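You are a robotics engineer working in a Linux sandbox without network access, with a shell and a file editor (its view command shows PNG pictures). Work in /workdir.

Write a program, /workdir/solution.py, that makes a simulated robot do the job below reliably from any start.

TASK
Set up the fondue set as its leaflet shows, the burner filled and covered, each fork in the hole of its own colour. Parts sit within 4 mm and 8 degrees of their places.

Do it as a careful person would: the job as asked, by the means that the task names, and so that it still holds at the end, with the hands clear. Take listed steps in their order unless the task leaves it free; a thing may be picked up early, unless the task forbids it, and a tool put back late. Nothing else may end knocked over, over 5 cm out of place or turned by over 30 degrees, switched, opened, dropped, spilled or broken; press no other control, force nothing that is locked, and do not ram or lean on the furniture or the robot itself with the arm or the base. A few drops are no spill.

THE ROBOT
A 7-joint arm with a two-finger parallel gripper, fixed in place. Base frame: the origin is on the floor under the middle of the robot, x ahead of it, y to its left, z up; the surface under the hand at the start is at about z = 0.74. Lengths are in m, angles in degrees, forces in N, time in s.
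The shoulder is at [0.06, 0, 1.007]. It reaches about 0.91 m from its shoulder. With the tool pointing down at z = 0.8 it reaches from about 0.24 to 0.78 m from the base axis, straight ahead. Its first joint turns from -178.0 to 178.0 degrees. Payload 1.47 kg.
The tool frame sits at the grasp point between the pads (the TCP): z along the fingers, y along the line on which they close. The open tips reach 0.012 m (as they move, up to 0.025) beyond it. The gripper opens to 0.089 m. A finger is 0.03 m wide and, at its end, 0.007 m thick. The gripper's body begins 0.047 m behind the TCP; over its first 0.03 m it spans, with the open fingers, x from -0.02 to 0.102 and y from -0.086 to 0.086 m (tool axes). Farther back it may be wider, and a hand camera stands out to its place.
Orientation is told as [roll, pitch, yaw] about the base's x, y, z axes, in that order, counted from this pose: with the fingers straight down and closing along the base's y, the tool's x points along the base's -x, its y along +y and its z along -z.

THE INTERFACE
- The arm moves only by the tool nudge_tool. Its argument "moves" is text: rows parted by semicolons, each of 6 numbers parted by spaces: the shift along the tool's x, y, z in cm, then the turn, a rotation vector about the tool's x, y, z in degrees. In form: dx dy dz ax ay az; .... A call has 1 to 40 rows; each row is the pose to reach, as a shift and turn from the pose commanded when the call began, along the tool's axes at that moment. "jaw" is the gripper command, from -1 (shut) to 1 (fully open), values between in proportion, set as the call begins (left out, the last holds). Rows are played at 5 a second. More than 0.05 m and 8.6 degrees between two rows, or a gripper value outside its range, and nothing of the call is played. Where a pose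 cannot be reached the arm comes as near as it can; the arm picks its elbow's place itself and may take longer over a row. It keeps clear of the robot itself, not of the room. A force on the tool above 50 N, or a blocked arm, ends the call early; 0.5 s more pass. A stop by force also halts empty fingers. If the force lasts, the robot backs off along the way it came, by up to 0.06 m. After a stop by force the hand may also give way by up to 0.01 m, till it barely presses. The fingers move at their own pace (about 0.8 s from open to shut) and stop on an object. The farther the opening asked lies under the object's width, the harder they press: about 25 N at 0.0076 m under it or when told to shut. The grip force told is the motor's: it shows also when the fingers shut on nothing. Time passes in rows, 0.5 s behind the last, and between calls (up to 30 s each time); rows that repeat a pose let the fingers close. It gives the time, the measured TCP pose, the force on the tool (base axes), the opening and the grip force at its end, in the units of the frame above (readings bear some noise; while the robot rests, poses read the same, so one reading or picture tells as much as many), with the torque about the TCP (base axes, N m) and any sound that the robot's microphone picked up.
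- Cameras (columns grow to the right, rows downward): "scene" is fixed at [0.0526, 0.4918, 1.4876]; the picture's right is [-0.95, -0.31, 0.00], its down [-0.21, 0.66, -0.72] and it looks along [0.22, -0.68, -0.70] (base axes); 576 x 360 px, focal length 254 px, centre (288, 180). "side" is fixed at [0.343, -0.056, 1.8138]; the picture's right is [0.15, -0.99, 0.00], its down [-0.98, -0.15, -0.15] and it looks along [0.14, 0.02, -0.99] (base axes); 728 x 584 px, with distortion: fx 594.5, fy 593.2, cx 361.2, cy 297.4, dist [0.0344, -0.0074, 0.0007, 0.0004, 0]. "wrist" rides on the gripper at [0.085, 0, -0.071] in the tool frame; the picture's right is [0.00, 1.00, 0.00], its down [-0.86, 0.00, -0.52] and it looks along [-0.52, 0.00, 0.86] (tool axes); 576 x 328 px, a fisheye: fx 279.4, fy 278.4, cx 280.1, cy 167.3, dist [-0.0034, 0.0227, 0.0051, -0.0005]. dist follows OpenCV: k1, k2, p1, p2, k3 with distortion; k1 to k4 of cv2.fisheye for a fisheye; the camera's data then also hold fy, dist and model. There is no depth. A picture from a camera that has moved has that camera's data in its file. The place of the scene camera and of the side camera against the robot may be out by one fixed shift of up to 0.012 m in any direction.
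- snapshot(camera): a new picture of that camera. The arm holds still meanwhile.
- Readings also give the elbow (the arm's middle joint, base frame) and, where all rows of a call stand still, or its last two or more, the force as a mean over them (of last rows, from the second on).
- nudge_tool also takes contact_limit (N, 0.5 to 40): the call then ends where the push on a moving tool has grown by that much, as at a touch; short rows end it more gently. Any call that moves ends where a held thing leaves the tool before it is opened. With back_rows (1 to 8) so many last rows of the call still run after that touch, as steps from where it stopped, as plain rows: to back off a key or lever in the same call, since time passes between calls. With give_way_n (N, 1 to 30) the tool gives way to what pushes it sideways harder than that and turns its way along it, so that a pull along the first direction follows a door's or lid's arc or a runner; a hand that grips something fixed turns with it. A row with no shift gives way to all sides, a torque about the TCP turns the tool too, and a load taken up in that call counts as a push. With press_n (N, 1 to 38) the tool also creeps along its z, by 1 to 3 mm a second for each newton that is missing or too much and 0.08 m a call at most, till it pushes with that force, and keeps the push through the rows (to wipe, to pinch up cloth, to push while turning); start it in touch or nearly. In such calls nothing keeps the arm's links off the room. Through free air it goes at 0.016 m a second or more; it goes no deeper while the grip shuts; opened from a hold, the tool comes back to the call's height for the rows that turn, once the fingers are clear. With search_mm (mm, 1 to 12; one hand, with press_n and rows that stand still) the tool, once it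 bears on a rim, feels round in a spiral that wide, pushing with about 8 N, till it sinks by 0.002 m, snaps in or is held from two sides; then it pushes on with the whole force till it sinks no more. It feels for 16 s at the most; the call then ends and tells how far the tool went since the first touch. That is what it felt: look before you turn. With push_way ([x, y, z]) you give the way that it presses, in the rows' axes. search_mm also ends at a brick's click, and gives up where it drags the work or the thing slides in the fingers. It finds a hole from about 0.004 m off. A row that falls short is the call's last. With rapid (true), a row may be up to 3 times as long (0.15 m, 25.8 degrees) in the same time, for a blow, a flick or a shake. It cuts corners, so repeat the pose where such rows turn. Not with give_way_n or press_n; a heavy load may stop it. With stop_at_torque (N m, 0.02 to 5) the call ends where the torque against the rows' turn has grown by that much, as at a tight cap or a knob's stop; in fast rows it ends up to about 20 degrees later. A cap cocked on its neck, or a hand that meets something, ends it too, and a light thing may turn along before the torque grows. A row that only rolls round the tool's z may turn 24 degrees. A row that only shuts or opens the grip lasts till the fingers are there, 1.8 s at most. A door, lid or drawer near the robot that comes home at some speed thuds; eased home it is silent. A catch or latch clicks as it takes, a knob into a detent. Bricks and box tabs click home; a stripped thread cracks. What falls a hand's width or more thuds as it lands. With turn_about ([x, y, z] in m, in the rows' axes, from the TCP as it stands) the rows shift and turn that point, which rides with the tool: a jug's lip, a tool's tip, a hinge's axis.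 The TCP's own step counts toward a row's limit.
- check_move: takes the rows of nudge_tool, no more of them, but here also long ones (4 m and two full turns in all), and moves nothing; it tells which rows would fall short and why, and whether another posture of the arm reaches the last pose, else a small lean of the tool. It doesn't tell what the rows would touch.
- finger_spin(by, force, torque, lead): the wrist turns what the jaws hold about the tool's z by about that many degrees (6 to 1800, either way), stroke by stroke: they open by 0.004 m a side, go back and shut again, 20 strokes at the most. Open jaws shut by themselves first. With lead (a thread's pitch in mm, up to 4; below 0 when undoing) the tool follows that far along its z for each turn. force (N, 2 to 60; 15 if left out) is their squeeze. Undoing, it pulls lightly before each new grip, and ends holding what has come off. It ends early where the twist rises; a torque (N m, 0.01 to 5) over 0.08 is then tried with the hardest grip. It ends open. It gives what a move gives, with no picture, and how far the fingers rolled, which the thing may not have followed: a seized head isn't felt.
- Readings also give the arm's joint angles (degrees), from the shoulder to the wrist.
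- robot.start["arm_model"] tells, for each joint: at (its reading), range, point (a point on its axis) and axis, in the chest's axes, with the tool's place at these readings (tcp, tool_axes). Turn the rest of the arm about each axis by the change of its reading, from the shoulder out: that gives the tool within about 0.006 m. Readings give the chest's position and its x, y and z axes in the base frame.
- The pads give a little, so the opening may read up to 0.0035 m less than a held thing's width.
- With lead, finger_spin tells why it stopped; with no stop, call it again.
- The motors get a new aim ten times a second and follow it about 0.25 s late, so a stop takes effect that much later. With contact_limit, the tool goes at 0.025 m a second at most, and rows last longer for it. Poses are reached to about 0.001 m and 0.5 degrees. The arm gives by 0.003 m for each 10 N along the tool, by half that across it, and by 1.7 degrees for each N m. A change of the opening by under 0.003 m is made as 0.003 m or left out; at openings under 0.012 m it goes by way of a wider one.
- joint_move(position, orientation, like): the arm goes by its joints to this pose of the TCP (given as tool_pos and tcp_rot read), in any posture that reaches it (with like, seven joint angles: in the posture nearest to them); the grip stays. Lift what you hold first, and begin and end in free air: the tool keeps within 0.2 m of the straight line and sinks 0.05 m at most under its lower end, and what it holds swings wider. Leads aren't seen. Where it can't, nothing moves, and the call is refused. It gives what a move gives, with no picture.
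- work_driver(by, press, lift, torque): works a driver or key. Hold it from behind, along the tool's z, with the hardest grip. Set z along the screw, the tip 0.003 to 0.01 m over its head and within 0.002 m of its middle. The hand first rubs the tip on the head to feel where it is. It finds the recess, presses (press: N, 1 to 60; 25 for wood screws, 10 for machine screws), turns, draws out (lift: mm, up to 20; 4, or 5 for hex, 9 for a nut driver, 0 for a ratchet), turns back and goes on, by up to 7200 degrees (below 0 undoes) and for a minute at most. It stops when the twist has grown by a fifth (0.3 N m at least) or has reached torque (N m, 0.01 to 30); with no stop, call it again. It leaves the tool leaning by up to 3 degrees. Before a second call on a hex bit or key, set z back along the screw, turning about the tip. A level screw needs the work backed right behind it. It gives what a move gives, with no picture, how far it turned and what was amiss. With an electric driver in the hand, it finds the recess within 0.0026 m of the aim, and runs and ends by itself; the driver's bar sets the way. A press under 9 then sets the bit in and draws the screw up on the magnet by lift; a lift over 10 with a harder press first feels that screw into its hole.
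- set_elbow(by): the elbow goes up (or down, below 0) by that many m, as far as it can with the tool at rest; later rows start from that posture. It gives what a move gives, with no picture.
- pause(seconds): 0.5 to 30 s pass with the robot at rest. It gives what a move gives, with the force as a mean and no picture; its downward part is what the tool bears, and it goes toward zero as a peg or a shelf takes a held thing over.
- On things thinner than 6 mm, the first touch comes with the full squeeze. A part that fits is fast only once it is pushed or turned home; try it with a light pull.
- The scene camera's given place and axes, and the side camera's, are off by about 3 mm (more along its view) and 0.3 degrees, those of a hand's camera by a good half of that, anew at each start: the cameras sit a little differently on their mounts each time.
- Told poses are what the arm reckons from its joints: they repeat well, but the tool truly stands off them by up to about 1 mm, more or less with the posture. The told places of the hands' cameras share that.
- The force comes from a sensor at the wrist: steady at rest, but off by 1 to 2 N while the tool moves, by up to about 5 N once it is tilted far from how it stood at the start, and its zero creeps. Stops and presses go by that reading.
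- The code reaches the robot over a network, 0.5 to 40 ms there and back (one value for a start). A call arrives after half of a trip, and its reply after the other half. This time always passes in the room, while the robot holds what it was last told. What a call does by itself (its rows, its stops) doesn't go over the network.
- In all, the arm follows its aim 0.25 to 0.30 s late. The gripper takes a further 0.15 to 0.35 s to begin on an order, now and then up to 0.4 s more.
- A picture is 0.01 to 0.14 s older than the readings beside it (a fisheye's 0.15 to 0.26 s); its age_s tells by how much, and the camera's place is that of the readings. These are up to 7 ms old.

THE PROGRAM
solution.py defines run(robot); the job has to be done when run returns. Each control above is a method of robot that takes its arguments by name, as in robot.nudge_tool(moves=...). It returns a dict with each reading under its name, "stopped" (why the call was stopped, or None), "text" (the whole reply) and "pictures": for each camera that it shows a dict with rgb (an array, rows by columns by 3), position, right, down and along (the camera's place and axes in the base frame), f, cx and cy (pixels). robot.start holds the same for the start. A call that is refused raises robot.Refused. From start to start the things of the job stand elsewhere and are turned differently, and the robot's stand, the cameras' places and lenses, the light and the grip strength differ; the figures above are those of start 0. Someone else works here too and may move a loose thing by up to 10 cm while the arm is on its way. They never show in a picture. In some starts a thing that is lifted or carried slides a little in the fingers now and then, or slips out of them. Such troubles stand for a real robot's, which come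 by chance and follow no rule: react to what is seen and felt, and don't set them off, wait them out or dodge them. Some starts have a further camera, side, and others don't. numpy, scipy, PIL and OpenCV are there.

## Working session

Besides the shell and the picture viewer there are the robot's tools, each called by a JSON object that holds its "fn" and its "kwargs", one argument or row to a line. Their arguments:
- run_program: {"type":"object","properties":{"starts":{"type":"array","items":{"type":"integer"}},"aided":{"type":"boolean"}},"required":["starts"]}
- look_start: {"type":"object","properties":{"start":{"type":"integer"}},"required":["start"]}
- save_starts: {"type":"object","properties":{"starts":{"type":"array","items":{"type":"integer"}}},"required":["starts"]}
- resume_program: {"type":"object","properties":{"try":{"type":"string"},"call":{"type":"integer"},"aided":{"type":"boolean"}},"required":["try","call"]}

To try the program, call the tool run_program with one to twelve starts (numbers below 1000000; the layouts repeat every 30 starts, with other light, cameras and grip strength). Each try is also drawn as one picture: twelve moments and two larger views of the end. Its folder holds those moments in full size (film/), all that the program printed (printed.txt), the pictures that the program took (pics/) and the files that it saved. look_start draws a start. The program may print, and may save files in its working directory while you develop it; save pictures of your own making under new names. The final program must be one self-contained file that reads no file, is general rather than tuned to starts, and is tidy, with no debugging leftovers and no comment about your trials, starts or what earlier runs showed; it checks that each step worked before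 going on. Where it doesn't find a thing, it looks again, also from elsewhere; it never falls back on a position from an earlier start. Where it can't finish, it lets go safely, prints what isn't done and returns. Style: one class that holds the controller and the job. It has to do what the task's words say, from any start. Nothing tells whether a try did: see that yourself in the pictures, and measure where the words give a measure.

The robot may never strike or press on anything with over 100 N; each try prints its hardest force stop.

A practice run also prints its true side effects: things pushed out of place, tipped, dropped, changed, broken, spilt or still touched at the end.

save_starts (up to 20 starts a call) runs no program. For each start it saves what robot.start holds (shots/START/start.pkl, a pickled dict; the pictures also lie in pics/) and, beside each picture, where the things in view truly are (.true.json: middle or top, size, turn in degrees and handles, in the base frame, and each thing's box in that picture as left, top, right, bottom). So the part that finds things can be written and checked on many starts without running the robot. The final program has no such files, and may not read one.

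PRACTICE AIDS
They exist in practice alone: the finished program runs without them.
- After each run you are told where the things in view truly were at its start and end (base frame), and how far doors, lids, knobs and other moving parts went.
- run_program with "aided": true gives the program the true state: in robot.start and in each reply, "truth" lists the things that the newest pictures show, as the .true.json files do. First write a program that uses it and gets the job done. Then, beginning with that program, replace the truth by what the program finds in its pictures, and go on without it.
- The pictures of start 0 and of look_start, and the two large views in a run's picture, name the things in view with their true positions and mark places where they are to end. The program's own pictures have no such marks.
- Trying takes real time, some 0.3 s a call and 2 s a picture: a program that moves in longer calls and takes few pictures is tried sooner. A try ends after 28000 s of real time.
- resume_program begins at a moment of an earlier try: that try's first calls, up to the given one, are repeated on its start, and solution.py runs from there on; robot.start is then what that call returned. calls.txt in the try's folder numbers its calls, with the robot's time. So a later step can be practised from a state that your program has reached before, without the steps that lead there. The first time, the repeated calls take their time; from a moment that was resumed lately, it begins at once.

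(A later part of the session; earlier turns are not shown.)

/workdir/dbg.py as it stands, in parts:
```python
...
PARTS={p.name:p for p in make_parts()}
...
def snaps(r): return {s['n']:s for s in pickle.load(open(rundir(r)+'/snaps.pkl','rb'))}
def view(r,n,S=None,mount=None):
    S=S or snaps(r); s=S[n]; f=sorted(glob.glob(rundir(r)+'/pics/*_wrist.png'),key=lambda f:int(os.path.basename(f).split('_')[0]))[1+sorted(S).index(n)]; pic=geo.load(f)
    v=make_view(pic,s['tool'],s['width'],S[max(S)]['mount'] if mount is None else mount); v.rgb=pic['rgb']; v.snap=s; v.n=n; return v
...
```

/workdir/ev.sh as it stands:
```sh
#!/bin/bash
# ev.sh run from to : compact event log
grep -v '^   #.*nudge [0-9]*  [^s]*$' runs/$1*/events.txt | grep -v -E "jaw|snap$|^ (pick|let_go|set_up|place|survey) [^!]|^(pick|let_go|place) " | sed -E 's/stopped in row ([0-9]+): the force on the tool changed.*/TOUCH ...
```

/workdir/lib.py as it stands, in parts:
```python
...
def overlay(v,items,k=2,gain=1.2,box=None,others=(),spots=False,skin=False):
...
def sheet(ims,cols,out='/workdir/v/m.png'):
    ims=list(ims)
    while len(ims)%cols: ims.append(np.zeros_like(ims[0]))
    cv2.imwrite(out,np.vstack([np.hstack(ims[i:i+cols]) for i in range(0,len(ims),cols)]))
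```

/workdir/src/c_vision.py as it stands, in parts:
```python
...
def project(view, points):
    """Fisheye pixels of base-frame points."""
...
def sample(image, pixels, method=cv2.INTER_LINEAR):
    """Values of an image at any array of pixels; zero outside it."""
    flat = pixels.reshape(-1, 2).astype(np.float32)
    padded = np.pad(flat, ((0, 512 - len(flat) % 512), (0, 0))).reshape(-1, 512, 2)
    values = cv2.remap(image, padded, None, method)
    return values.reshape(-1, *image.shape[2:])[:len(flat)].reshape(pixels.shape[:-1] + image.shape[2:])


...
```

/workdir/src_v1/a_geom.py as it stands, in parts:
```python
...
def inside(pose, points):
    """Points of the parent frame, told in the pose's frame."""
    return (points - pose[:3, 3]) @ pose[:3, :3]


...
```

{"fn": "run_program", "kwargs": {
  "starts": [2,22,13],
  "aided": true
}}

```text
start 2: the program ran to its end; ended at 828 s after 526 calls; force stops 0; side effects: none; picture: runs/020_start2/film.png
truly, at the start (base frame, m): burner cup middle [0.499, -0.031, 0.764], turned -124.0 degrees; fuel gel insert middle [0.475, -0.104, 0.767], turned -105.0 degrees; brass burner collar middle [0.721, 0.084, 0.764], turned -170.0 degrees; snuffer middle [0.613, -0.168, 0.764], turned 115.0 degrees; iron leg middle [0.48, 0.425, 0.805], turned -90.0 degrees; iron leg middle [0.48, 0.375, 0.805], turned -90.0 degrees; iron leg middle [0.48, 0.325, 0.805], turned -90.0 degrees; iron pot ring middle [0.59, 0.36, 0.758], turned -90.0 degrees; fondue pot middle [0.702, 0.438, 0.785], turned -90.0 degrees; fork ring middle [0.704, 0.27, 0.765], turned -90.0 degrees; red fondue fork middle [0.73, -0.02, 0.821], turned -90.0 degrees; yellow fondue fork middle [0.68, -0.065, 0.821], turned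 -90.0 degrees; green fondue fork middle [0.68, 0.025, 0.821], turned -90.0 degrees; blue fondue fork middle [0.73, -0.065, 0.821], turned -90.0 degrees; white fondue fork middle [0.68, -0.02, 0.821], turned -90.0 degrees; purple fondue fork middle [0.73, 0.025, 0.821], turned -90.0 degrees
truly, at the end (base frame, m): burner cup middle [0.55, 0.16, 0.773], turned -124.0 degrees; fuel gel insert middle [0.55, 0.16, 0.78], turned -90.0 degrees; brass burner collar middle [0.551, 0.16, 0.79], turned 115.0 degrees; snuffer middle [0.55, 0.16, 0.809], turned 132.0 degrees; iron leg middle [0.515, 0.221, 0.812], turned -134.0 degrees; iron leg middle [0.516, 0.099, 0.812], turned -135.0 degrees; iron leg middle [0.621, 0.16, 0.812], turned -119.0 degrees; iron pot ring middle [0.561, 0.16, 0.857], turned -90.0 degrees; fondue pot middle [0.553, 0.16, 0.889], turned -89.0 degrees; fork ring middle [0.553, 0.161, 0.929], turned -88.0 degrees; red fondue fork middle [0.554, 0.122, 0.934], turned -90.0 degrees; yellow fondue fork middle [0.587, 0.143, 0.934], turned -89.0 degrees; green fondue fork middle [0.587, 0.182, 0.934], turned -76.0 degrees; blue fondue fork middle [0.552, 0.2, 0.934], turned -90.0 degrees; white fondue fork middle [0.518, 0.18, 0.934], turned -89.0 degrees; purple fondue fork middle [0.52, 0.141, 0.934], turned -88.0 degrees
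fork ring: it does not sit in its place
The fondue set is set up.
calls 526 pics 92 t 828.4 cpu 106

start 22: the program ran to its end; ended at 1015 s after 625 calls; force stops 0; side effects: none; picture: runs/020_start22/film.png
truly, at the start (base frame, m): burner cup middle [0.669, -0.276, 0.764], turned 44.0 degrees; fuel gel insert middle [0.594, -0.224, 0.767], turned -96.0 degrees; brass burner collar middle [0.7, -0.064, 0.764], turned -108.0 degrees; snuffer middle [0.577, -0.315, 0.764], turned -17.0 degrees; iron leg middle [0.48, 0.275, 0.805], turned -90.0 degrees; iron leg middle [0.48, 0.225, 0.805], turned -90.0 degrees; iron leg middle [0.48, 0.175, 0.805], turned -90.0 degrees; iron pot ring middle [0.59, 0.21, 0.758], turned -90.0 degrees; fondue pot middle [0.782, 0.339, 0.782], turned -111.0 degrees; fork ring middle [0.704, 0.12, 0.765], turned -90.0 degrees; red fondue fork middle [0.73, -0.17, 0.821], turned -90.0 degrees; yellow fondue fork middle [0.68, -0.215, 0.821], turned -90.0 degrees; green fondue fork middle [0.68, -0.125, 0.821], turned -90.0 degrees; blue fondue fork middle [0.73, -0.215, 0.821], turned -90.0 degrees; white fondue fork middle [0.68, -0.17, 0.821], turned -90.0 degrees; purple fondue fork middle [0.73, -0.125, 0.821], turned -90.0 degrees
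truly, at the end (base frame, m): burner cup middle [0.549, 0.01, 0.773], turned 74.0 degrees; fuel gel insert middle [0.55, 0.009, 0.78], turned -66.0 degrees; brass burner collar middle [0.549, 0.009, 0.79], turned -138.0 degrees; snuffer middle [0.548, 0.008, 0.809], turned 17.0 degrees; iron leg middle [0.515, 0.071, 0.812], turned -119.0 degrees; iron leg middle [0.515, -0.05, 0.812], turned -135.0 degrees; iron leg middle [0.62, 0.01, 0.812], turned -105.0 degrees; iron pot ring middle [0.561, 0.01, 0.857], turned -90.0 degrees; fondue pot middle [0.553, 0.011, 0.889], turned -92.0 degrees; fork ring middle [0.551, 0.01, 0.929], turned -91.0 degrees; red fondue fork middle [0.73, -0.17, 0.821], turned -90.0 degrees; yellow fondue fork middle [0.68, -0.215, 0.821], turned -90.0 degrees; green fondue fork middle [0.501, -0.109, 0.759], turned -96.0 degrees; blue fondue fork middle [0.551, 0.049, 0.934], turned -90.0 degrees; white fondue fork middle [0.517, 0.03, 0.934], turned -90.0 degrees; purple fondue fork middle [0.731, -0.125, 0.821], turned -87.0 degrees
snuffer: it slipped out of the fingers
green fork: it does not go in
green fork: while putting it back, it does not go in
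green fork: there is no room to grip it
green fork: there is no room to grip it
green fork: there is no room to grip it
green fork: there is no room to grip it
green fork: there is no room to grip it
Stopped: green fork: it could not be set up. Not done: green fork, purple fork, yellow fork, red fork.
calls 625 pics 97 t 1014.7 cpu 139

start 13: the program ran to its end; ended at 1170 s after 673 calls; force stops 0; side effects: none; picture: runs/020_start13/film.png
truly, at the start (base frame, m): burner cup middle [0.574, -0.268, 0.764], turned 11.0 degrees; fuel gel insert middle [0.596, -0.173, 0.767], turned 81.0 degrees; brass burner collar middle [0.737, -0.281, 0.764], turned -79.0 degrees; snuffer middle [0.462, -0.312, 0.764], turned 94.0 degrees; iron leg middle [0.48, 0.275, 0.805], turned -90.0 degrees; iron leg middle [0.48, 0.225, 0.805], turned -90.0 degrees; iron leg middle [0.48, 0.175, 0.805], turned -90.0 degrees; iron pot ring middle [0.59, 0.21, 0.758], turned -90.0 degrees; fondue pot middle [0.637, 0.38, 0.784], turned -12.0 degrees; fork ring middle [0.704, 0.12, 0.765], turned -90.0 degrees; red fondue fork middle [0.73, -0.17, 0.821], turned -90.0 degrees; yellow fondue fork middle [0.68, -0.215, 0.821], turned -90.0 degrees; green fondue fork middle [0.68, -0.125, 0.821], turned -90.0 degrees; blue fondue fork middle [0.73, -0.215, 0.821], turned -90.0 degrees; white fondue fork middle [0.68, -0.17, 0.821], turned -90.0 degrees; purple fondue fork middle [0.73, -0.125, 0.821], turned -90.0 degrees
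truly, at the end (base frame, m): burner cup middle [0.549, 0.01, 0.773], turned 42.0 degrees; fuel gel insert middle [0.549, 0.01, 0.78], turned 125.0 degrees; brass burner collar middle [0.549, 0.01, 0.79], turned -49.0 degrees; snuffer middle [0.549, 0.011, 0.809], turned 109.0 degrees; iron leg middle [0.515, 0.071, 0.812], turned -135.0 degrees; iron leg middle [0.515, -0.051, 0.812], turned -135.0 degrees; iron leg middle [0.62, 0.01, 0.812], turned -120.0 degrees; iron pot ring middle [0.56, 0.01, 0.857], turned -90.0 degrees; fondue pot middle [0.55, 0.008, 0.889], turned -91.0 degrees; fork ring middle [0.55, 0.009, 0.929], turned -89.0 degrees; red fondue fork middle [0.73, -0.17, 0.821], turned -90.0 degrees; yellow fondue fork middle [0.584, -0.011, 0.934], turned -157.0 degrees; green fondue fork middle [0.584, 0.029, 0.934], turned -89.0 degrees; blue fondue fork middle [0.549, 0.048, 0.934], turned -90.0 degrees; white fondue fork middle [0.516, 0.027, 0.934], turned -90.0 degrees; purple fondue fork middle [0.516, -0.011, 0.934], turned -90.0 degrees
yellow fork: it does not go in
yellow fork: while putting it back, there is no clear way
red fork: there is no clear way
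red fork: there is no clear way
red fork: there is no clear way
red fork: there is no clear way
red fork: there is no clear way
red fork: there is no clear way
Stopped: red fork: it could not be set up. Not done: red fork.
calls 673 pics 106 t 1169.7 cpu 171
```

```bash
cd /workdir; W=175 ./ev.sh 020_start2/ 2>/dev/null | head -0; grep -E "gauge|check|!!|choose_grip (pot|fork)" runs/020_start2/events.txt | sed -E 's/ +/ /g' | cut -c1-185 | sed -n '15,50p'; echo; grep -E "gauge|!!|left" runs/020_start22/events.txt | sed -E 's/ +/ /g' | cut -c1-185 | sed -n '/white fork/,$p' | head -32
```

```text
 choose_grip pot ring [578.6 359.7 757.7] l0 h-0 ERR [-11.4 -0.3 -0.3] tilt 0 yaw -90 pitch 0 open 36 0.7s
 gauge pot ring [547.4 157.1 879.2] l5 h0 ERR [-11.6 -0.9 -0.8] tilt 4 yaw -90 in hand [ -1.5 -51.8 32.5] e0.16 e0.55 SLID[-1.2 1.8 6. ]5 0.2s
 check pot ring [549.6 159.4 856.7] l0 h0 ERR [-10.4 -0.6 -0.3] tilt 0 yaw -90 0.61 e0.62 0.2s
 choose_grip pot [700.3 437.2 785.5] l0 h-180 ERR [-1.7 -0.8 0.5] tilt 0 yaw -90 pitch 20 open 24 1.4s
 gauge pot [549.5 160.5 914.2] l0 h179 ERR [-0.5 -0.5 -0.8] tilt 0 yaw -92 in hand [-19.9 55. 62.5] e0.58 e0.56 [ 0.5 -0.1 -0.5]0 0.1s
 gauge pot [441.7 248.9 927.3] l0 h180 ERR [-1.3 -0.1 1.3] tilt 1 yaw -92 in hand [-20.2 54.1 64.7] e0.65 e0.56 [-0.2 -0.7 2.1]0 e0.65 e0.53 [-0.3 -0.6 2.1]0 0.4s
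 check pot [549.5 158.3 889.5] l0 h178 ERR [-0.5 -0.7 0.5] tilt 0 yaw -92 0.52 e0.69 0.2s
 choose_grip fork ring [702.6 269.6 765.3] l0 h0 ERR [-1.4 -0.4 0.3] tilt 0 yaw -90 pitch 0 open 44 0.4s
 gauge fork ring [549.7 157.9 953.1] l0 h0 ERR [-1.3 -1.1 0.1] tilt 0 yaw -90 in hand [ 0.1 0.8 36.9] e0.67 e0.69 [0.1 0.7 1.5]0 0.1s
 check !! it does not sit in its place [0.75, 'e0.80', 0.73, 'e0.78']
 choose_grip fork ring [554.3 159.7 929.3] l0 h-0 ERR [-1.7 -0.3 -0.7] tilt 0 yaw -90 pitch 0 open 44 0.4s
 gauge fork ring [549. 156.7 952.3] l0 h-2 ERR [-1. -1.3 -0.7] tilt 0 yaw -92 in hand [-2.1 0.2 37.3] e0.60 e0.72 SLID[-2. 0.3 1.9]0 0.2s
 check fork ring [549.6 159.2 929.3] l0 h1 ERR [-1.4 -0.8 -0.7] tilt 0 yaw -89 0.71 e0.78 0.2s
 gauge blue fork [ 492.3 218.3 1032.7] l0 h0 ERR [-1.7 -1.7 -1.3] tilt 0 yaw -90 in hand [-20.6 0.6 127.7] e0.59 e0.48 [0.2 0.3 0.5]0 e0.60 e0.49 [-0.1 0.5 0.7]0 0.4s
 check blue fork [548.8 198.7 934. ] l0 h-0 ERR [-1.2 -1.3 -1. ] tilt 0 yaw -90 0.41 e0.62 0.1s
 gauge white fork [ 485.4 229.6 1034.8] l0 h0 ERR [-0.6 -0.4 -1.2] tilt 0 yaw -90 in hand [ -0.4 -0.3 128.5] e0.50 e0.65 SLID[-8.4 -0.6 9.1]15 e0.50 e0.35 [-0.4 -0.1 -0.1]0 0.4s
 check white fork [515.7 179.3 934. ] l0 h-0 ERR [-0.3 -0.7 0. ] tilt 0 yaw -90 0.45 e0.68 0.2s
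 gauge green fork [ 533.1 265.9 1034.1] l0 h0 ERR [-2.9 -1.1 -1.9] tilt 0 yaw -77 in hand [ -0.7 0.3 129.1] e0.48 e0.38 [-0.2 0.6 0.2]0 e0.54 e0.46 [-0.5 0.5 0.4]0 0.4s
 check green fork [585. 180.3 934. ] l0 h-0 ERR [-1. -0.7 0. ] tilt 0 yaw -77 0.44 e0.54 0.1s
 gauge purple fork [ 459.7 160.9 1032.8] l0 h0 ERR [-1.3 -2.1 -1.2] tilt 1 yaw -90 in hand [-20.2 -0. 127.8] e0.57 e0.65 [ 0.2 -0.3 0.5]0 e0.59 e0.58 [ 0.2 -0.2 0.7]0 0.4s
 check purple fork [516.6 140.4 934. ] l0 h-0 ERR [-1.4 -0.6 0. ] tilt 0 yaw -90 0.42 e0.64 0.2s
 gauge yellow fork [ 574.5 82.2 1033.4] l0 h-0 ERR [-1.5 -1.8 -1.6] tilt 1 yaw -90 in hand [ -0.8 -0.2 129.3] e0.54 e0.52 [-0.2 -0.2 0.4]0 e0.56 e0.45 [-0.5 -0.2 0.6]0 0.4s
 check yellow fork [584.7 141. 934. ] l0 h-0 ERR [-1.3 -2. 0. ] tilt 0 yaw -90 0.43 e0.66 0.2s
 gauge red fork [ 495.1 101.3 1033. ] l0 h0 ERR [-1.9 -0.7 -2. ] tilt 1 yaw -89 in hand [-20. 0. 127.4] e0.48 e0.56 SLID[ 2.1 -0.9 -1.6]2 e0.54 e0.53 [ 0.3 -0. 0.4]0 0.3s
 check red fork [552.1 121.8 934. ] l0 h-0 ERR [-1.9 -0.2 0. ] tilt 0 yaw -90 0.41 e0.62 0.1s

 gauge white fork [ 488. 82. 1035.] l0 h0 ERR [-0. -0. 2.] tilt 1 yaw -90 in hand [ -0.2 0.1 128.6] e0.57 e0.66 [-0.4 0.2 -0.1]0 e0.59 e0.67 [-0.3 0.2 -0. ]0 0.4s
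 feel left 8.4 0.0s
 feel left 0.7 0.0s
 gauge green fork [ 528.6 116.9 1025.2] l14 h0 ERR [-7.4 -0.1 -9.8] tilt 0 yaw -91 in hand [-24.4 -1.5 135.9] e0.45 e0.50 [-0.3 0.4 -0.2]0 e0.52 e0.60 SLID[-8.1 0.1 9.4]15 0.4s
 feel left 49.8 0.0s
 gauge green fork [ 535.9 116.2 1034.7] l0 h0 ERR [ -4.1 0.2 -11.3] tilt 14 yaw -91 in hand [-24.3 -1.6 135.9] e0.51 e0.39 [0.2 0.2 0.1]0 e0.52 e0.38 [ 0.2 -0.1 0. ]0 0.4s
 feel left 49.8 0.0s
 feel left 49.8 0.0s
 feel left 1.0 0.0s
 feel left 0.9 0.0s
 feel left 0.3 0.0s
 feel left 1.0 0.0s
 feel left 0.4 0.0s
 gauge green fork [ 554.2 117.2 1046.5] l19 h-0 ERR [-2.8 0.2 -4.5] tilt 31 yaw -91 in hand [ 11.7 -4.8 129.4] e0.30 e0.42 SLID[15.1 -0. -7.3]28 e0.33 e0.42 SLID[15. -0.2 -8.4]19 0.4s
 feel left 58.3 0.0s
 feel left 58.4 0.0s
 feel left 58.7 0.0s
 feel left 58.6 0.0s
 feel left 58.4 0.0s
 feel left 58.2 0.0s
 feel left 36.5 0.0s
 place !! it does not go in []
 gauge green fork [ 625. -103.2 920.2] l0 h-0 ERR [-5. 0.8 -3.8] tilt 15 yaw -91 in hand [ 12.2 -4.6 129.5] e0.36 e0.54 SLID[ 0.9 1. -0.7]7 e0.36 e0.31 [0.4 0. 0.2]0 0.3s
 feel left 69.8 0.0s
 gauge green fork [ 624.1 -104.2 920. ] l0 h0 ERR [-4.9 0.8 -4. ] tilt 15 yaw -91 in hand [ 12.4 -4.4 129.6] e0.38 e0.53 SLID[ 1.5 0.7 -2.6]5 e0.39 e0.35 [ 0.3 -0.2 0. ]0 0.3s
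 feel left 70.0 0.0s
 feel left 69.8 0.0s
 feel left 69.6 0.0s
 feel left 69.7 0.0s
 feel left 69.7 0.0s
 feel left 69.8 0.0s
 feel left 69.6 0.0s
```

```bash
cd /workdir; grep -E "gauge|!!|left|choose|find" runs/020_start13/events.txt | sed -E 's/ +/ /g' | cut -c1-185 | sed -n '/yellow fork.*pitch/,$p' | head -40
```

```text
 choose_grip yellow fork [ 680.4 -214.8 820.9] l0 h0 ERR [ 0.4 0.2 -0.1] tilt 0 yaw -90 pitch 0 open 28 0.6s
 feel left 1.0 0.0s
 gauge yellow fork [ 672.4 31.9 1023.4] l15 h-0 ERR [ -4.6 6.9 -12.6] tilt 0 yaw -90 in hand [-27.9 0.7 137.5] e0.39 e0.51 SLID[-13.1 0.5 14.1]14 e0.45 e0.56 SLID[-11. 0.4 11.1]15 0.4s
 feel left 0.9 0.0s
 gauge yellow fork [ 682.9 16.3 1044.2] l9 h-0 ERR [-2.1 3.3 -6.8] tilt 25 yaw -92 in hand [ -8.1 -1.4 132.2] e0.40 e0.47 SLID[10.6 -0.6 -6.8]8 e0.41 e0.54 SLID[10.6 -0.2 -7. ]8 0.4s
 feel left 54.5 0.0s
 feel left 54.4 0.0s
 feel left 54.1 0.0s
 feel left 54.0 0.0s
 feel left 53.9 0.0s
 feel left 53.8 0.0s
 feel left 53.5 0.0s
 gauge yellow fork [ 505.4 -71.1 1034.3] l0 h180 ERR [ 3.4 -5.1 -6.7] tilt 18 yaw 90 in hand [ -8. -0.6 132.1] e0.52 e0.49 [0.1 0.3 0. ]0 e0.54 e0.30 [ 0.1 0.3 -0.1]0 0.3s
 feel left 53.6 0.0s
 feel left 53.2 0.0s
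 feel left 52.8 0.0s
 feel left 52.9 0.0s
 feel left 52.6 0.0s
 feel left 52.4 0.0s
 feel left 52.0 0.0s
 place !! it does not go in []
 gauge yellow fork [ 607.5 -286. 930. ] l19 h0 ERR [-0.5 -0. 2. ] tilt 21 yaw -90 in hand [ 21.4 -0.9 122.5] e0.50 e0.65 SLID[ 7.8 -0.3 -8.4]19 e0.52 e0.65 SLID[ 8. -0.3 -8.6]19 0.3s
 place !! there is no clear way []
 feel left 0.7 0.0s
 feel left 0.5 0.0s
 feel left 5.9 0.0s
 find yellow fork [ 607.5 -285.6 816.1] l19 h0 ERR [ 13.5 -14.6 57.1] tilt 90 yaw -151 False 0.27 0.07 0.16 0.15 0.07 0.29 0.05 0.01 1.4s
 find yellow fork [ 607.5 -285.6 816.1] l19 h0 ERR [ 13.5 -14.6 57.1] tilt 90 yaw -151 False 0.27 0.05 0.16 0.2 0.08 0.06 0.02 0.01 2.2s
 find yellow fork [ 607.5 -285.6 816.1] l19 h0 ERR [ 13.5 -14.6 57.1] tilt 90 yaw -151 False 0.27 0.08 0.16 0.05 0.07 0.03 0.02 0.01 2.8s
 find yellow fork [ 607.5 -285.6 816.1] l19 h0 ERR [ 13.5 -14.6 57.1] tilt 90 yaw -151 False 0.07 0.27 0.16 0.08 0.09 0.03 0.01 4.7s
 find yellow fork [ 607.5 -285.6 816.1] l19 h0 ERR [ 13.5 -14.6 57.1] tilt 90 yaw -151 False 0.08 0.27 0.08 0.16 0.07 0.03 0.01 5.8s
 find yellow fork [ 607.5 -285.6 816.1] l19 h0 ERR [ 13.5 -14.6 57.1] tilt 90 yaw -151 False 0.08 0.08 0.09 0.07 0.34 0.02 0.01 6.4s
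 find yellow fork [573.1 -19.1 928.9] l68 h28 ERR [-20.9 251.9 169.9] tilt 90 yaw -151 True 0.08 0.41 0.08 0.09 0.07 0.02 0.24 6.0s
 choose_grip yellow fork [573.1 -19.1 928.9] l68 h-154 ERR [-20.9 251.9 169.9] tilt 90 yaw -151 pitch 42 open 28 0.4s
 find yellow fork [573.1 -19.1 928.9] l68 h-154 ERR [-20.9 251.9 169.9] tilt 90 yaw -151 False 0.29 0.28 0.26 0.16 0.16 0.28 0.02 0.23 1.4s
 find yellow fork [573.1 -19.1 928.9] l68 h-154 ERR [-20.9 251.9 169.9] tilt 90 yaw -151 False 0.16 0.13 0.18 0.1 0.16 0.11 0.01 0.15 2.2s
 find yellow fork [573.1 -19.1 928.9] l68 h-154 ERR [-20.9 251.9 169.9] tilt 90 yaw -151 False 0.12 0.11 0.19 0.18 0.06 0.11 0.01 0.12 2.8s
 find yellow fork [573.1 -19.1 928.9] l68 h-154 ERR [-20.9 251.9 169.9] tilt 90 yaw -151 False 0.1 0.11 0.16 0.2 0.12 0.11 0.01 0.1 3.6s
 find yellow fork [573.1 -19.1 928.9] l68 h-154 ERR [-20.9 251.9 169.9] tilt 90 yaw -151 False 0.08 0.17 0.11 0.09 0.11 0.02 0.1 7.3s
 find yellow fork [573.1 -19.1 928.9] l68 h-154 ERR [-20.9 251.9 169.9] tilt 90 yaw -151 False 0.08 0.08 0.08 0.37 0.06 0.02 0.1 7.1s
```

```bash
cd /workdir; export OMP_NUM_THREADS=1; sed -n '/gauge fork ring/,/set_up blue/p' runs/020_start2/events.txt | sed -E 's/ +/ /g' | cut -c1-150 | head -52 | grep -v -E "^ ?(pick|place|let_go|recover)"; python - <<'E'
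from dbg import *
S=snaps('020_start2/'[:-1])
for n,s in S.items():
    T={t['name']:t for t in s['truth']}
    if 'fork ring' in T and T['fork ring']['centre'][2]>.9 and n<400: print(n,T['fork ring']['centre'],T['fork ring']['tilt'],T.get('fondue pot',{}).get('centre'))
E
```

```text
 gauge fork ring [549.7 157.9 953.1] l0 h0 ERR [-1.3 -1.1 0.1] tilt 0 yaw -90 in hand [ 0.1 0.8 36.9] e0.67 e0.69 [0.1 0.7 1.5]0 0.1s
 #297 t471 nudge 1 [550. 159.4 977.5] [ -0.2 0.2 180. ] w36.7 F [ 0. -0.3 -1.1] J3 26 J7 21 
 #298 t472 nudge 3 [549.9 159.5 966.5] [ -0.2 0.2 180. ] w36.7 F [ 0. -0.3 -0.8] J3 25 J7 21 
 #299 t476 nudge 21 {'contact_limit': 4} [548.6 158.9 953.6] [ 0. 0. 179.9] w36.7 F [-4.3 -0.6 -0.3] J3 25 J7 22 stopped in row 17: the force on the t
 feel left 8.0 0.0s
 #300 t477 nudge 1 [549.4 159.8 953.3] [ -0.1 -0.1 180. ] w36.7 F [-2. -0.8 -1. ] J3 25 J7 22 
 #301 t479 nudge 3 {'jaw': -0.022} [550.4 159.7 953.4] [ -0.1 -0.1 180. ] w43.1 F [-0.2 -0.2 -0.1] J3 25 J7 22 
 #302 t480 nudge 4 [550.4 159.9 983.9] [ -0.1 -0.1 180. ] w43.1 F [ 0.1 0. -0.4] J3 25 J7 21 
 #303 t481 nudge 2 [ 550.2 160.1 1033. ] [ -0.1 -0.1 180. ] w43.1 F [ 0. -0.3 -0.1] J3 25 J7 21 
 #304 t482 nudge 2 [ 550.2 160.1 1033.2] [ -0.1 -0.1 180. ] w43.1 F [-0.1 -0.2 0.2] J3 25 J7 21 
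 #305 snap
 #306 t485 nudge 10 [ 547.8 153.6 1064.1] [ -0.1 0.1 -109.8] w43.1 F [ 0. -0.3 -0.1] J3 28 J7 -50 
 #307 t486 nudge 2 [ 547.8 153.4 1063.9] [ -0.1 0.1 -110. ] w43.1 F [ 0. -0.4 -0.1] J3 28 J7 -50 
 #308 snap
 check !! it does not sit in its place [0.75, 'e0.80', 0.73, 'e0.78']
 #309 t487 nudge 3 {'jaw': -0.022} [ 547.8 153.4 1064. ] [ -0.1 0.1 -110. ] w43.1 F [-0.1 -0.4 -0.1] J3 28 J7 -50 
 #310 t489 nudge 6 [ 547.8 153.6 1113.5] [ -0.1 0.1 -109.9] w43.1 F [ 0.2 -0.5 -0.2] J3 28 J7 -50 
 #311 t492 nudge 10 [ 565.4 159.5 1119.9] [ 0.1 0. 179.8] w43.1 F [-0.3 -0.2 0. ] J3 22 J7 21 
 #312 t493 nudge 2 [ 565.2 159.6 1119.8] [ 0.1 0. 180. ] w43.1 F [ 0. -0.1 0.1] J3 22 J7 21 
 #313 snap
 find fork ring [554.3 159.7 929.3] l0 h-0 ERR [-1.7 -0.3 -0.7] tilt 0 yaw -90 True 0.64 0.64 0.0 0.64 2.3s
 choose_grip fork ring [554.3 159.7 929.3] l0 h-0 ERR [-1.7 -0.3 -0.7] tilt 0 yaw -90 pitch 0 open 44 0.4s
 #314 t498 nudge 9 [ 554.6 159.4 1040.2] [ 0.2 -0.1 -119.9] w43.1 F [ 0.1 -0.5 -0.2] J3 26 J7 -39 
 #315 t499 nudge 2 [ 554.5 159.4 1040.3] [ 0.2 -0.1 -120.1] w43.1 F [ 0.2 -0.4 -0.2] J3 26 J7 -39 
 #316 snap
 look_around fork ring [554.4 159.2 929.3] l0 h0 ERR [-1.6 -0.8 -0.7] tilt 0 yaw -90 e0.67 e0.79 0.69 0.4s
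 #317 t501 nudge 7 [554.1 159.4 979.3] [ 0.1 -0.2 -120. ] w43.1 F [ 0. -0.4 -0.1] J3 25 J7 -39 
 #318 t502 nudge 2 [554.2 159.4 979.7] [ 0.2 -0.1 -120.1] w43.1 F [ 0.2 -0.3 0. ] J3 25 J7 -39 
 #319 snap
 look_around fork ring [554.5 159.1 929.3] l0 h0 ERR [-1.5 -0.9 -0.7] tilt 0 yaw -90 e0.79 e0.80 0.74 e0.52 e0.59 e0.57 0.4s
 #320 t503 nudge 1 [554.3 159.3 979.8] [ 0.1 0.4 -119.6] w43.1 F [ 0.3 -0.3 -0.2] J3 25 J7 -40 
 #321 t510 nudge 29 {'contact_limit': 4} [554.7 159.6 952.3] [ 0. 0.3 -119.6] w43.1 F [ 0. -0.6 0.5] J3 25 J7 -39 stopped in row 29: the force on the 
 feel left 1.3 0.0s
 #322 t512 nudge 3 {'jaw': -1.0} [554. 159.5 953.1] [ -0.1 0.4 -119.9] w36.7 F [-0.8 0.1 0.2] J3 25 J7 -39 
 #323 t513 nudge 3 [554.3 159. 968.6] [ 0. 0.4 -119.9] w36.7 F [ 0.1 -0.6 -1.2] J3 25 J7 -39 
 #324 t514 nudge 1 [554. 159.5 980.8] [ 0. 0.4 -119.9] w36.7 F [-0.2 -0.6 -1.1] J3 25 J7 -39 
 #325 t514 nudge 1 [550.2 158.5 987.7] [ 0.1 -0.1 -119.8] w36.7 F [ 0.3 -0.1 -1.3] J3 25 J7 -39 
 #326 t515 nudge 1 [549.4 158.5 975.9] [ 0.1 -0.1 -119.8] w36.7 F [-0.4 -0.6 -1.2] J3 25 J7 -39 
 #327 t516 nudge 2 [549.8 158.6 976.1] [ 0.1 -0.1 -119.8] w36.7 F [-0.2 -0.8 -1. ] J3 25 J7 -39 
 #328 snap
 gauge fork ring [549. 156.7 952.3] l0 h-2 ERR [-1. -1.3 -0.7] tilt 0 yaw -92 in hand [-2.1 0.2 37.3] e0.60 e0.72 SLID[-2. 0.3 1.9]0 0.2s
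 #329 t517 nudge 1 [550.4 160.7 978. ] [ 0.1 -0.1 -117.8] w36.7 F [ 0.2 -0.4 -1.4] J3 25 J7 -41 
 #330 t518 nudge 3 [550.3 160.7 966.7] [ 0.1 -0.1 -117.8] w36.7 F [-0.3 -0.4 -0.9] J3 25 J7 -41 
 #331 t522 nudge 21 {'contact_limit': 4} [551.3 160.8 953. ] [ -0.1 0.5 -117.9] w36.7 F [-0.1 0.2 0.3] J3 25 J7 -41 stopped in row 18: the force on th
296 [0.551, 0.159, 0.953] 0 [0.55, 0.159, 0.889]
305 [0.556, 0.16, 0.93] 0 [0.554, 0.16, 0.89]
308 [0.556, 0.16, 0.93] 0 [0.554, 0.16, 0.89]
313 [0.556, 0.16, 0.93] 0 [0.554, 0.16, 0.89]
316 [0.556, 0.16, 0.93] 0 [0.554, 0.16, 0.89]
319 [0.556, 0.16, 0.93] 0 [0.554, 0.16, 0.89]
328 [0.55, 0.158, 0.953] 0 [0.553, 0.16, 0.89]
337 [0.551, 0.16, 0.93] 0 [0.553, 0.16, 0.89]
341 [0.551, 0.16, 0.93] 0 [0.553, 0.16, 0.89]
344 [0.551, 0.16, 0.93] 0 [0.553, 0.16, 0.89]
353 [0.551, 0.16, 0.93] 0 [0.553, 0.16, 0.89]
357 [0.551, 0.16, 0.93] 0 [0.553, 0.16, 0.89]
368 [0.551, 0.161, 0.93] 0 [0.553, 0.16, 0.89]
372 [0.551, 0.161, 0.93] 0 [0.553, 0.16, 0.89]
375 [0.551, 0.161, 0.93] 0 [0.553, 0.16, 0.89]
384 [0.551, 0.161, 0.929] 0 [0.553, 0.16, 0.889]
388 [0.551, 0.161, 0.929] 0 [0.553, 0.16, 0.889]
399 [0.551, 0.161, 0.929] 0 [0.553, 0.16, 0.889]
```

```bash
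cd /workdir; export OMP_NUM_THREADS=1; python - <<'E'
from dbg import *
for r in ('020_start2','020_start13'):
  S=snaps(r); last=None
  for n,s in S.items():
    T={t['name']:t for t in s['truth']}
    if 'fork ring' in T and T['fork ring']['centre'][2]>.9:
        x=(T['fork ring']['centre'],T['fork ring']['yaw'],T.get('fondue pot',{}).get('centre'),T.get('iron pot ring',{}).get('centre'))
        if x!=last: print(r,n,x)
        last=x
E
sed -n '/#399 /,/#440 /p' runs/020_start2/events.txt | sed -E 's/ +/ /g' | cut -c1-130 | grep -E "contact|jaw|gauge|check"; cat > t3.py <<'E'
from dbg import *
ims=[]
for a in sys.argv[1:]:
    r,n=a.split(':'); S=snaps(r); v=view(r,int(n),S); s=v.snap; sh=PARTS[s['held']].shape
    k=3; raw=overlay(v,[],k=k); im=overlay(v,[(sh,s['parts'][s['held']][0])],k=k)
    for x in (raw,im)[:1+bool(os.environ.get('O'))]: ims.append(x[130*k:328*k,235*k:325*k])
sheet(ims,len(ims))
E
python - <<'E'
from dbg import *
for r in ('020_start2','020_start13','020_start22'):
    print(r,[(n,s['held'][:5]) for n,s in snaps(r).items() if s['held'] and ('leg' in s['held'] or ' fork' in s['held'])][:19])
E
```

```text
020_start2 296 ([0.551, 0.159, 0.953], -90.0, [0.55, 0.159, 0.889], [0.56, 0.16, 0.857])
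020_start2 305 ([0.556, 0.16, 0.93], -90.0, [0.554, 0.16, 0.89], [0.561, 0.16, 0.857])
020_start2 328 ([0.55, 0.158, 0.953], -92.0, [0.553, 0.16, 0.89], [0.561, 0.16, 0.857])
020_start2 337 ([0.551, 0.16, 0.93], -89.0, [0.553, 0.16, 0.89], [0.561, 0.16, 0.857])
020_start2 368 ([0.551, 0.161, 0.93], -89.0, [0.553, 0.16, 0.89], [0.561, 0.16, 0.857])
020_start2 384 ([0.551, 0.161, 0.929], -89.0, [0.553, 0.16, 0.889], [0.561, 0.16, 0.857])
020_start2 433 ([0.552, 0.161, 0.929], -90.0, [0.553, 0.16, 0.889], [0.561, 0.16, 0.857])
020_start2 495 ([0.553, 0.162, 0.929], -89.0, [0.553, 0.16, 0.889], [0.561, 0.16, 0.857])
020_start2 526 ([0.553, 0.161, 0.929], -88.0, [0.553, 0.16, 0.889], [0.561, 0.16, 0.857])
020_start13 335 ([0.55, 0.008, 0.952], -90.0, [0.55, 0.008, 0.889], [0.56, 0.009, 0.857])
020_start13 344 ([0.55, 0.009, 0.929], -90.0, [0.55, 0.008, 0.889], [0.56, 0.009, 0.857])
020_start13 375 ([0.549, 0.009, 0.929], -90.0, [0.55, 0.008, 0.889], [0.56, 0.009, 0.857])
020_start13 406 ([0.549, 0.008, 0.929], -89.0, [0.55, 0.008, 0.889], [0.56, 0.009, 0.857])
020_start13 437 ([0.55, 0.008, 0.929], -89.0, [0.55, 0.008, 0.889], [0.56, 0.009, 0.857])
020_start13 496 ([0.549, 0.009, 0.929], -90.0, [0.55, 0.008, 0.889], [0.56, 0.009, 0.857])
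020_start13 572 ([0.549, 0.008, 0.929], -90.0, [0.55, 0.008, 0.889], [0.56, 0.01, 0.857])
020_start13 660 ([0.55, 0.009, 0.929], -89.0, [0.55, 0.008, 0.889], [0.56, 0.01, 0.857])
 check white fork [515.7 179.3 934. ] l0 h-0 ERR [-0.3 -0.7 0. ] tilt 0 yaw -90 0.45 e0.68 0.2s
 #403 t635 nudge 3 {'jaw': -0.364} [ 694.4 25.3 1011.1] [ 0.4 0.1 180. ] w27.9 F [-0.2 0.1 0.4] J3 7 J7 4 
 #411 t649 nudge 38 {'contact_limit': 4} [678. 24.5 883.7] [ 0. 0. -180.] w27.9 F [0. 0.1 0.4] J3 7 J7 5 
 #412 t650 nudge 3 {'jaw': -1.0} [678. 24.6 883.8] [ 0. 0. -180.] w14.3 F [0.1 0.1 0.4] J3 7 J7 5 
 gauge green fork [ 533.1 265.9 1034.1] l0 h0 ERR [-2.9 -1.1 -1.9] tilt 0 yaw -77 in hand [ -0.7 0.3 129.1] e0.48 e0.38 [-0.2 0.6 
 #427 t675 nudge 38 {'contact_limit': 4} [584.2 180.9 996.2] [ 0.2 0.3 -180. ] w14.1 F [-0.1 -0.1 1. ] J3 11 J7 21 stopped in row 
 #429 t677 nudge 3 {'jaw': -0.476} [584.3 180.9 996.2] [ 0.1 -0.1 -180. ] w23.1 F [-0.2 0.1 0.3] J3 11 J7 21 
 check green fork [585. 180.3 934. ] l0 h-0 ERR [-1. -0.7 0. ] tilt 0 yaw -77 0.44 e0.54 0.1s
 #434 t684 nudge 3 {'jaw': -0.364} [ 584. 180.1 1088.2] [ 0. 0. -180.] w27.9 F [-0.1 0.1 0.6] J3 11 J7 21 
020_start2 [(144, 'leg 1'), (148, 'leg 1'), (175, 'leg 2'), (179, 'leg 2'), (206, 'leg 3'), (210, 'leg 3'), (353, 'blue '), (357, 'blue '), (384, 'white'), (388, 'white'), (418, 'green'), (422, 'green'), (449, 'purpl'), (453, 'purpl'), (480, 'yello'), (484, 'yello'), (511, 'red f'), (515, 'red f')]
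020_start13 [(146, 'leg 1'), (150, 'leg 1'), (158, 'leg 1'), (162, 'leg 1'), (194, 'leg 1'), (198, 'leg 1'), (225, 'leg 2'), (229, 'leg 2'), (256, 'leg 3'), (260, 'leg 3'), (360, 'blue '), (364, 'blue '), (391, 'white'), (395, 'white'), (422, 'green'), (426, 'green'), (453, 'purpl'), (457, 'purpl'), (484, 'yello')]
020_start22 [(162, 'leg 1'), (166, 'leg 1'), (193, 'leg 2'), (197, 'leg 2'), (224, 'leg 3'), (228, 'leg 3'), (337, 'blue '), (341, 'blue '), (368, 'white'), (372, 'white'), (399, 'green'), (403, 'green'), (412, 'green'), (416, 'green'), (448, 'green'), (452, 'green'), (486, 'green'), (489, 'green'), (496, 'green')]
```

```bash
cd /workdir; export OMP_NUM_THREADS=1; O=1 python t3.py 020_start22:403 020_start13:488 020_start2:357 020_start2:148; cp v/m.png v/m1.png;  python t3.py 020_start22:399 020_start13:484 020_start2:384 020_start2:388 020_start2:144 020_start13:146 020_start13:150 020_start22:166; python -c "
import cv2,numpy as np
cv2.imwrite('v/m.png',np.vstack([cv2.imread('v/m1.png'),cv2.imread('v/m.png')]))"
```

```text
(no output)
```

View /workdir/v/m.png

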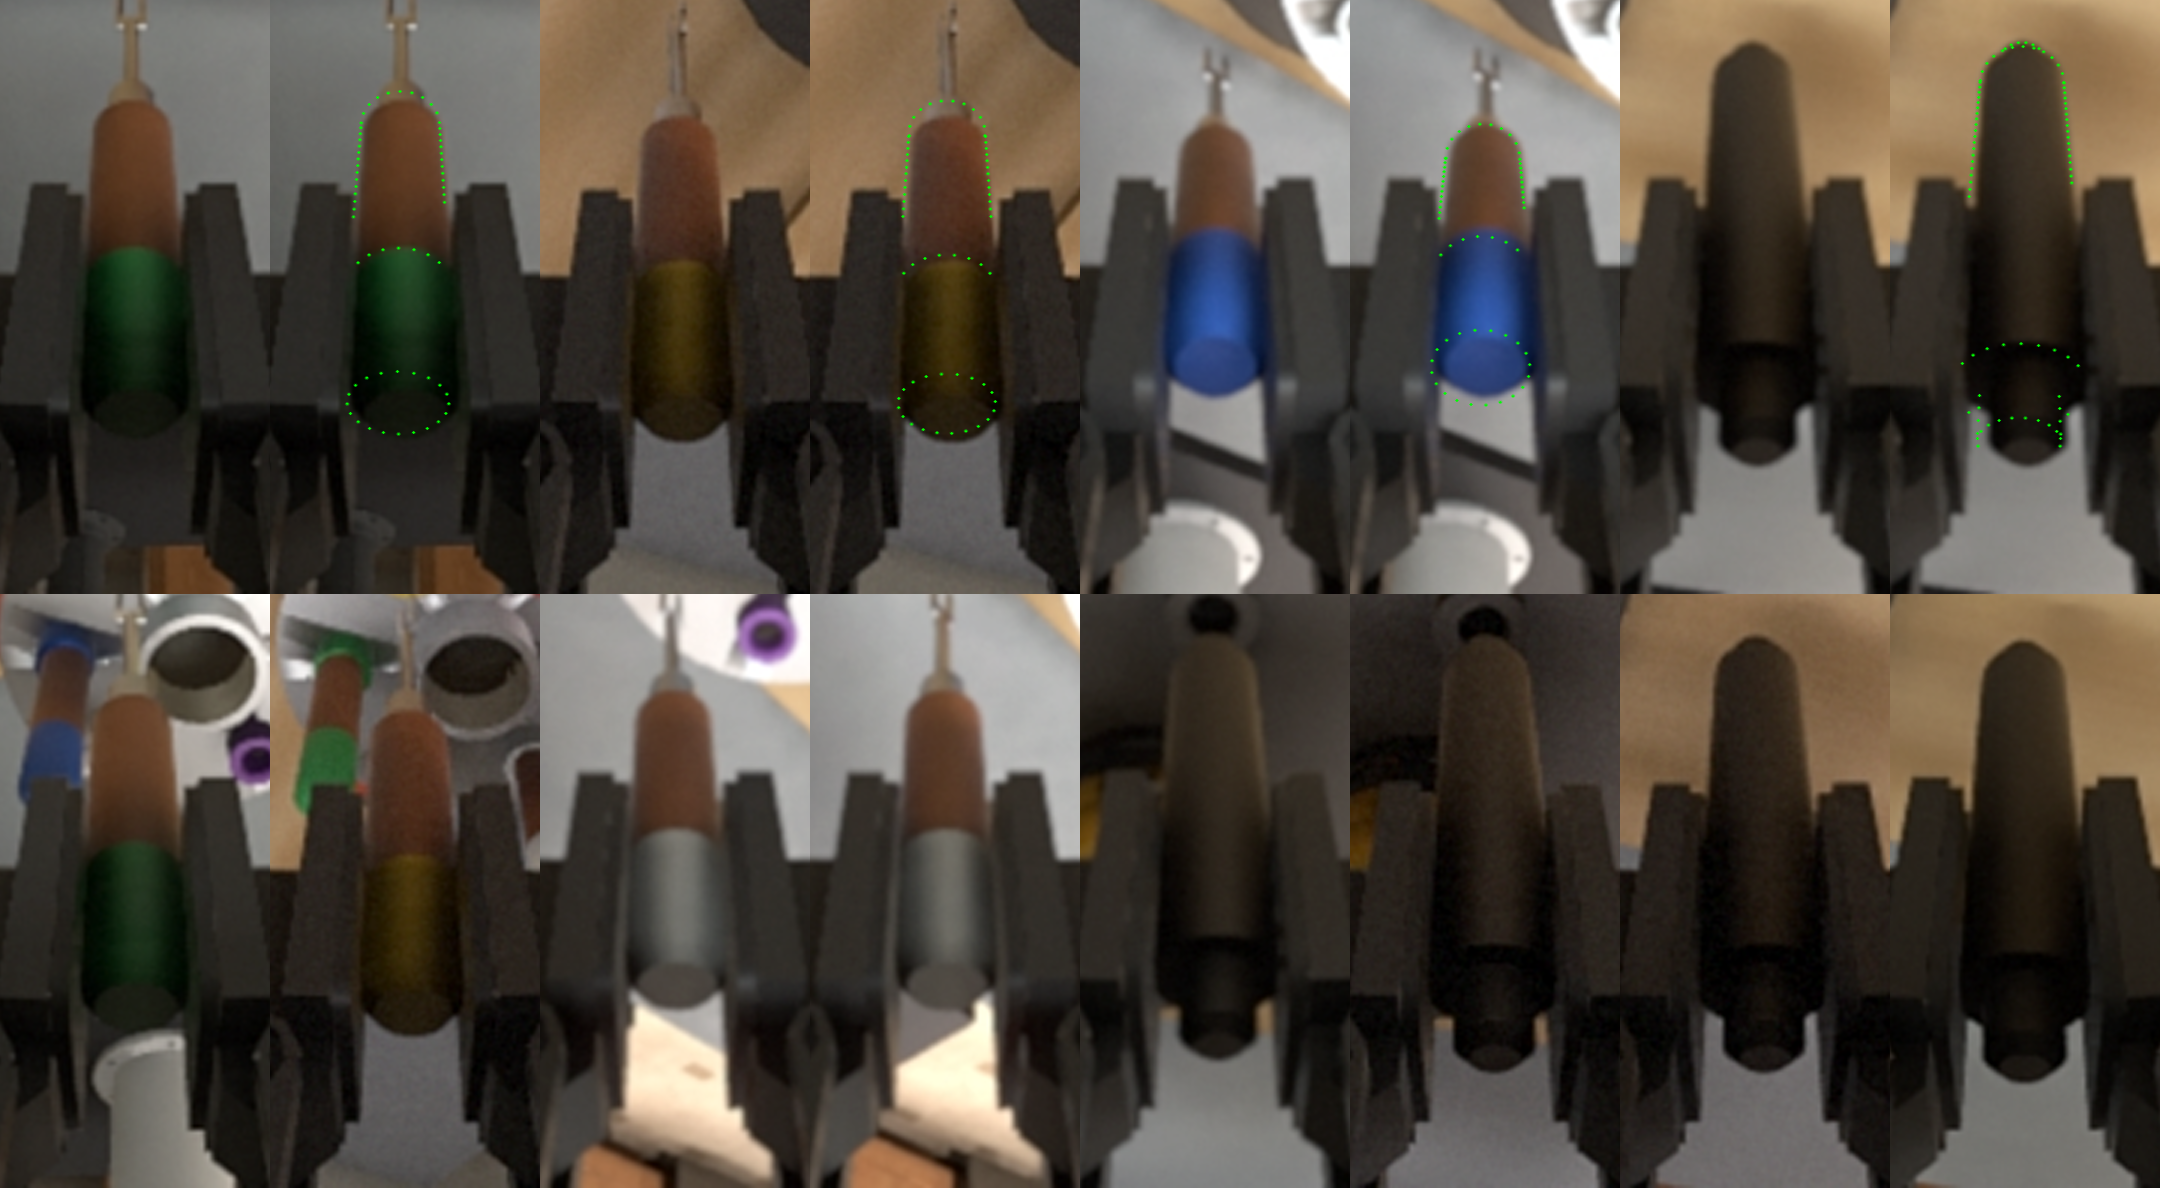

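```bash
cd /workdir; export OMP_NUM_THREADS=1; cat > t4.py <<'E'
from dbg import *
def rect(r,n,S):
    v=view(r,n,S); s=v.snap; P=s['parts'][s['held']][0]; sh=PARTS[s['held']].shape
    P=fit(sh,P,[v],[],(1e-5,.001,1e-5,.01,1e-5,1e-5),v.tool[:3,:3])
    Y,Z=np.meshgrid(np.arange(-11,11,.125),np.arange(148,-8,-.125))
    pts=P[:3,3]+(Y[...,None]*v.tool[:3,1]+Z[...,None]*P[:3,2])/1000
    im=sample(np.float32(v.rgb),project(v,pts),cv2.INTER_CUBIC); im=(255*np.clip(im/200,0,1)**.6).astype(np.uint8)[:,:,::-1].copy()
    for z in range(0,145,5): cv2.line(im,(0,int((148-z)*8)),(8 if z%10 else 16,int((148-z)*8)),(0,255,255)); z%10 or cv2.putText(im,str(z),(0,int((148-z)*8)-3),0,.4,(0,255,255))
    for y in range(-10,11,2): cv2.line(im,(int((y+11)*8),0),(int((y+11)*8),10),(0,255,255))
    e=inside(P,v.camera[:3,3]); print(r,n,s['held'],'eye r %.1f z %.1f'%(np.hypot(*e[:2])*1e3,e[2]*1e3))
    return im
ims=[]
for r,ns in (('020_start22',(341,372,403,166)),('020_start2',(357,388,422,484,148)),('020_start13',(426,488))):
    S=snaps(r); ims+=[rect(r,n,S) for n in ns]
sheet(ims,len(ims))
E
python t4.py
```

```text
020_start22 341 blue fork eye r 48.6 z 219.8
020_start22 372 white fork eye r 81.2 z 196.0
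020_start22 403 green fork eye r 81.2 z 195.9
020_start22 166 leg 1 eye r 81.4 z 154.5
020_start2 357 blue fork eye r 67.4 z 213.7
020_start2 388 white fork eye r 82.9 z 200.5
020_start2 422 green fork eye r 83.6 z 200.6
020_start2 484 yellow fork eye r 82.5 z 200.4
020_start2 148 leg 1 eye r 83.2 z 158.4
020_start13 426 green fork eye r 85.3 z 198.6
020_start13 488 yellow fork eye r 85.0 z 198.6
```

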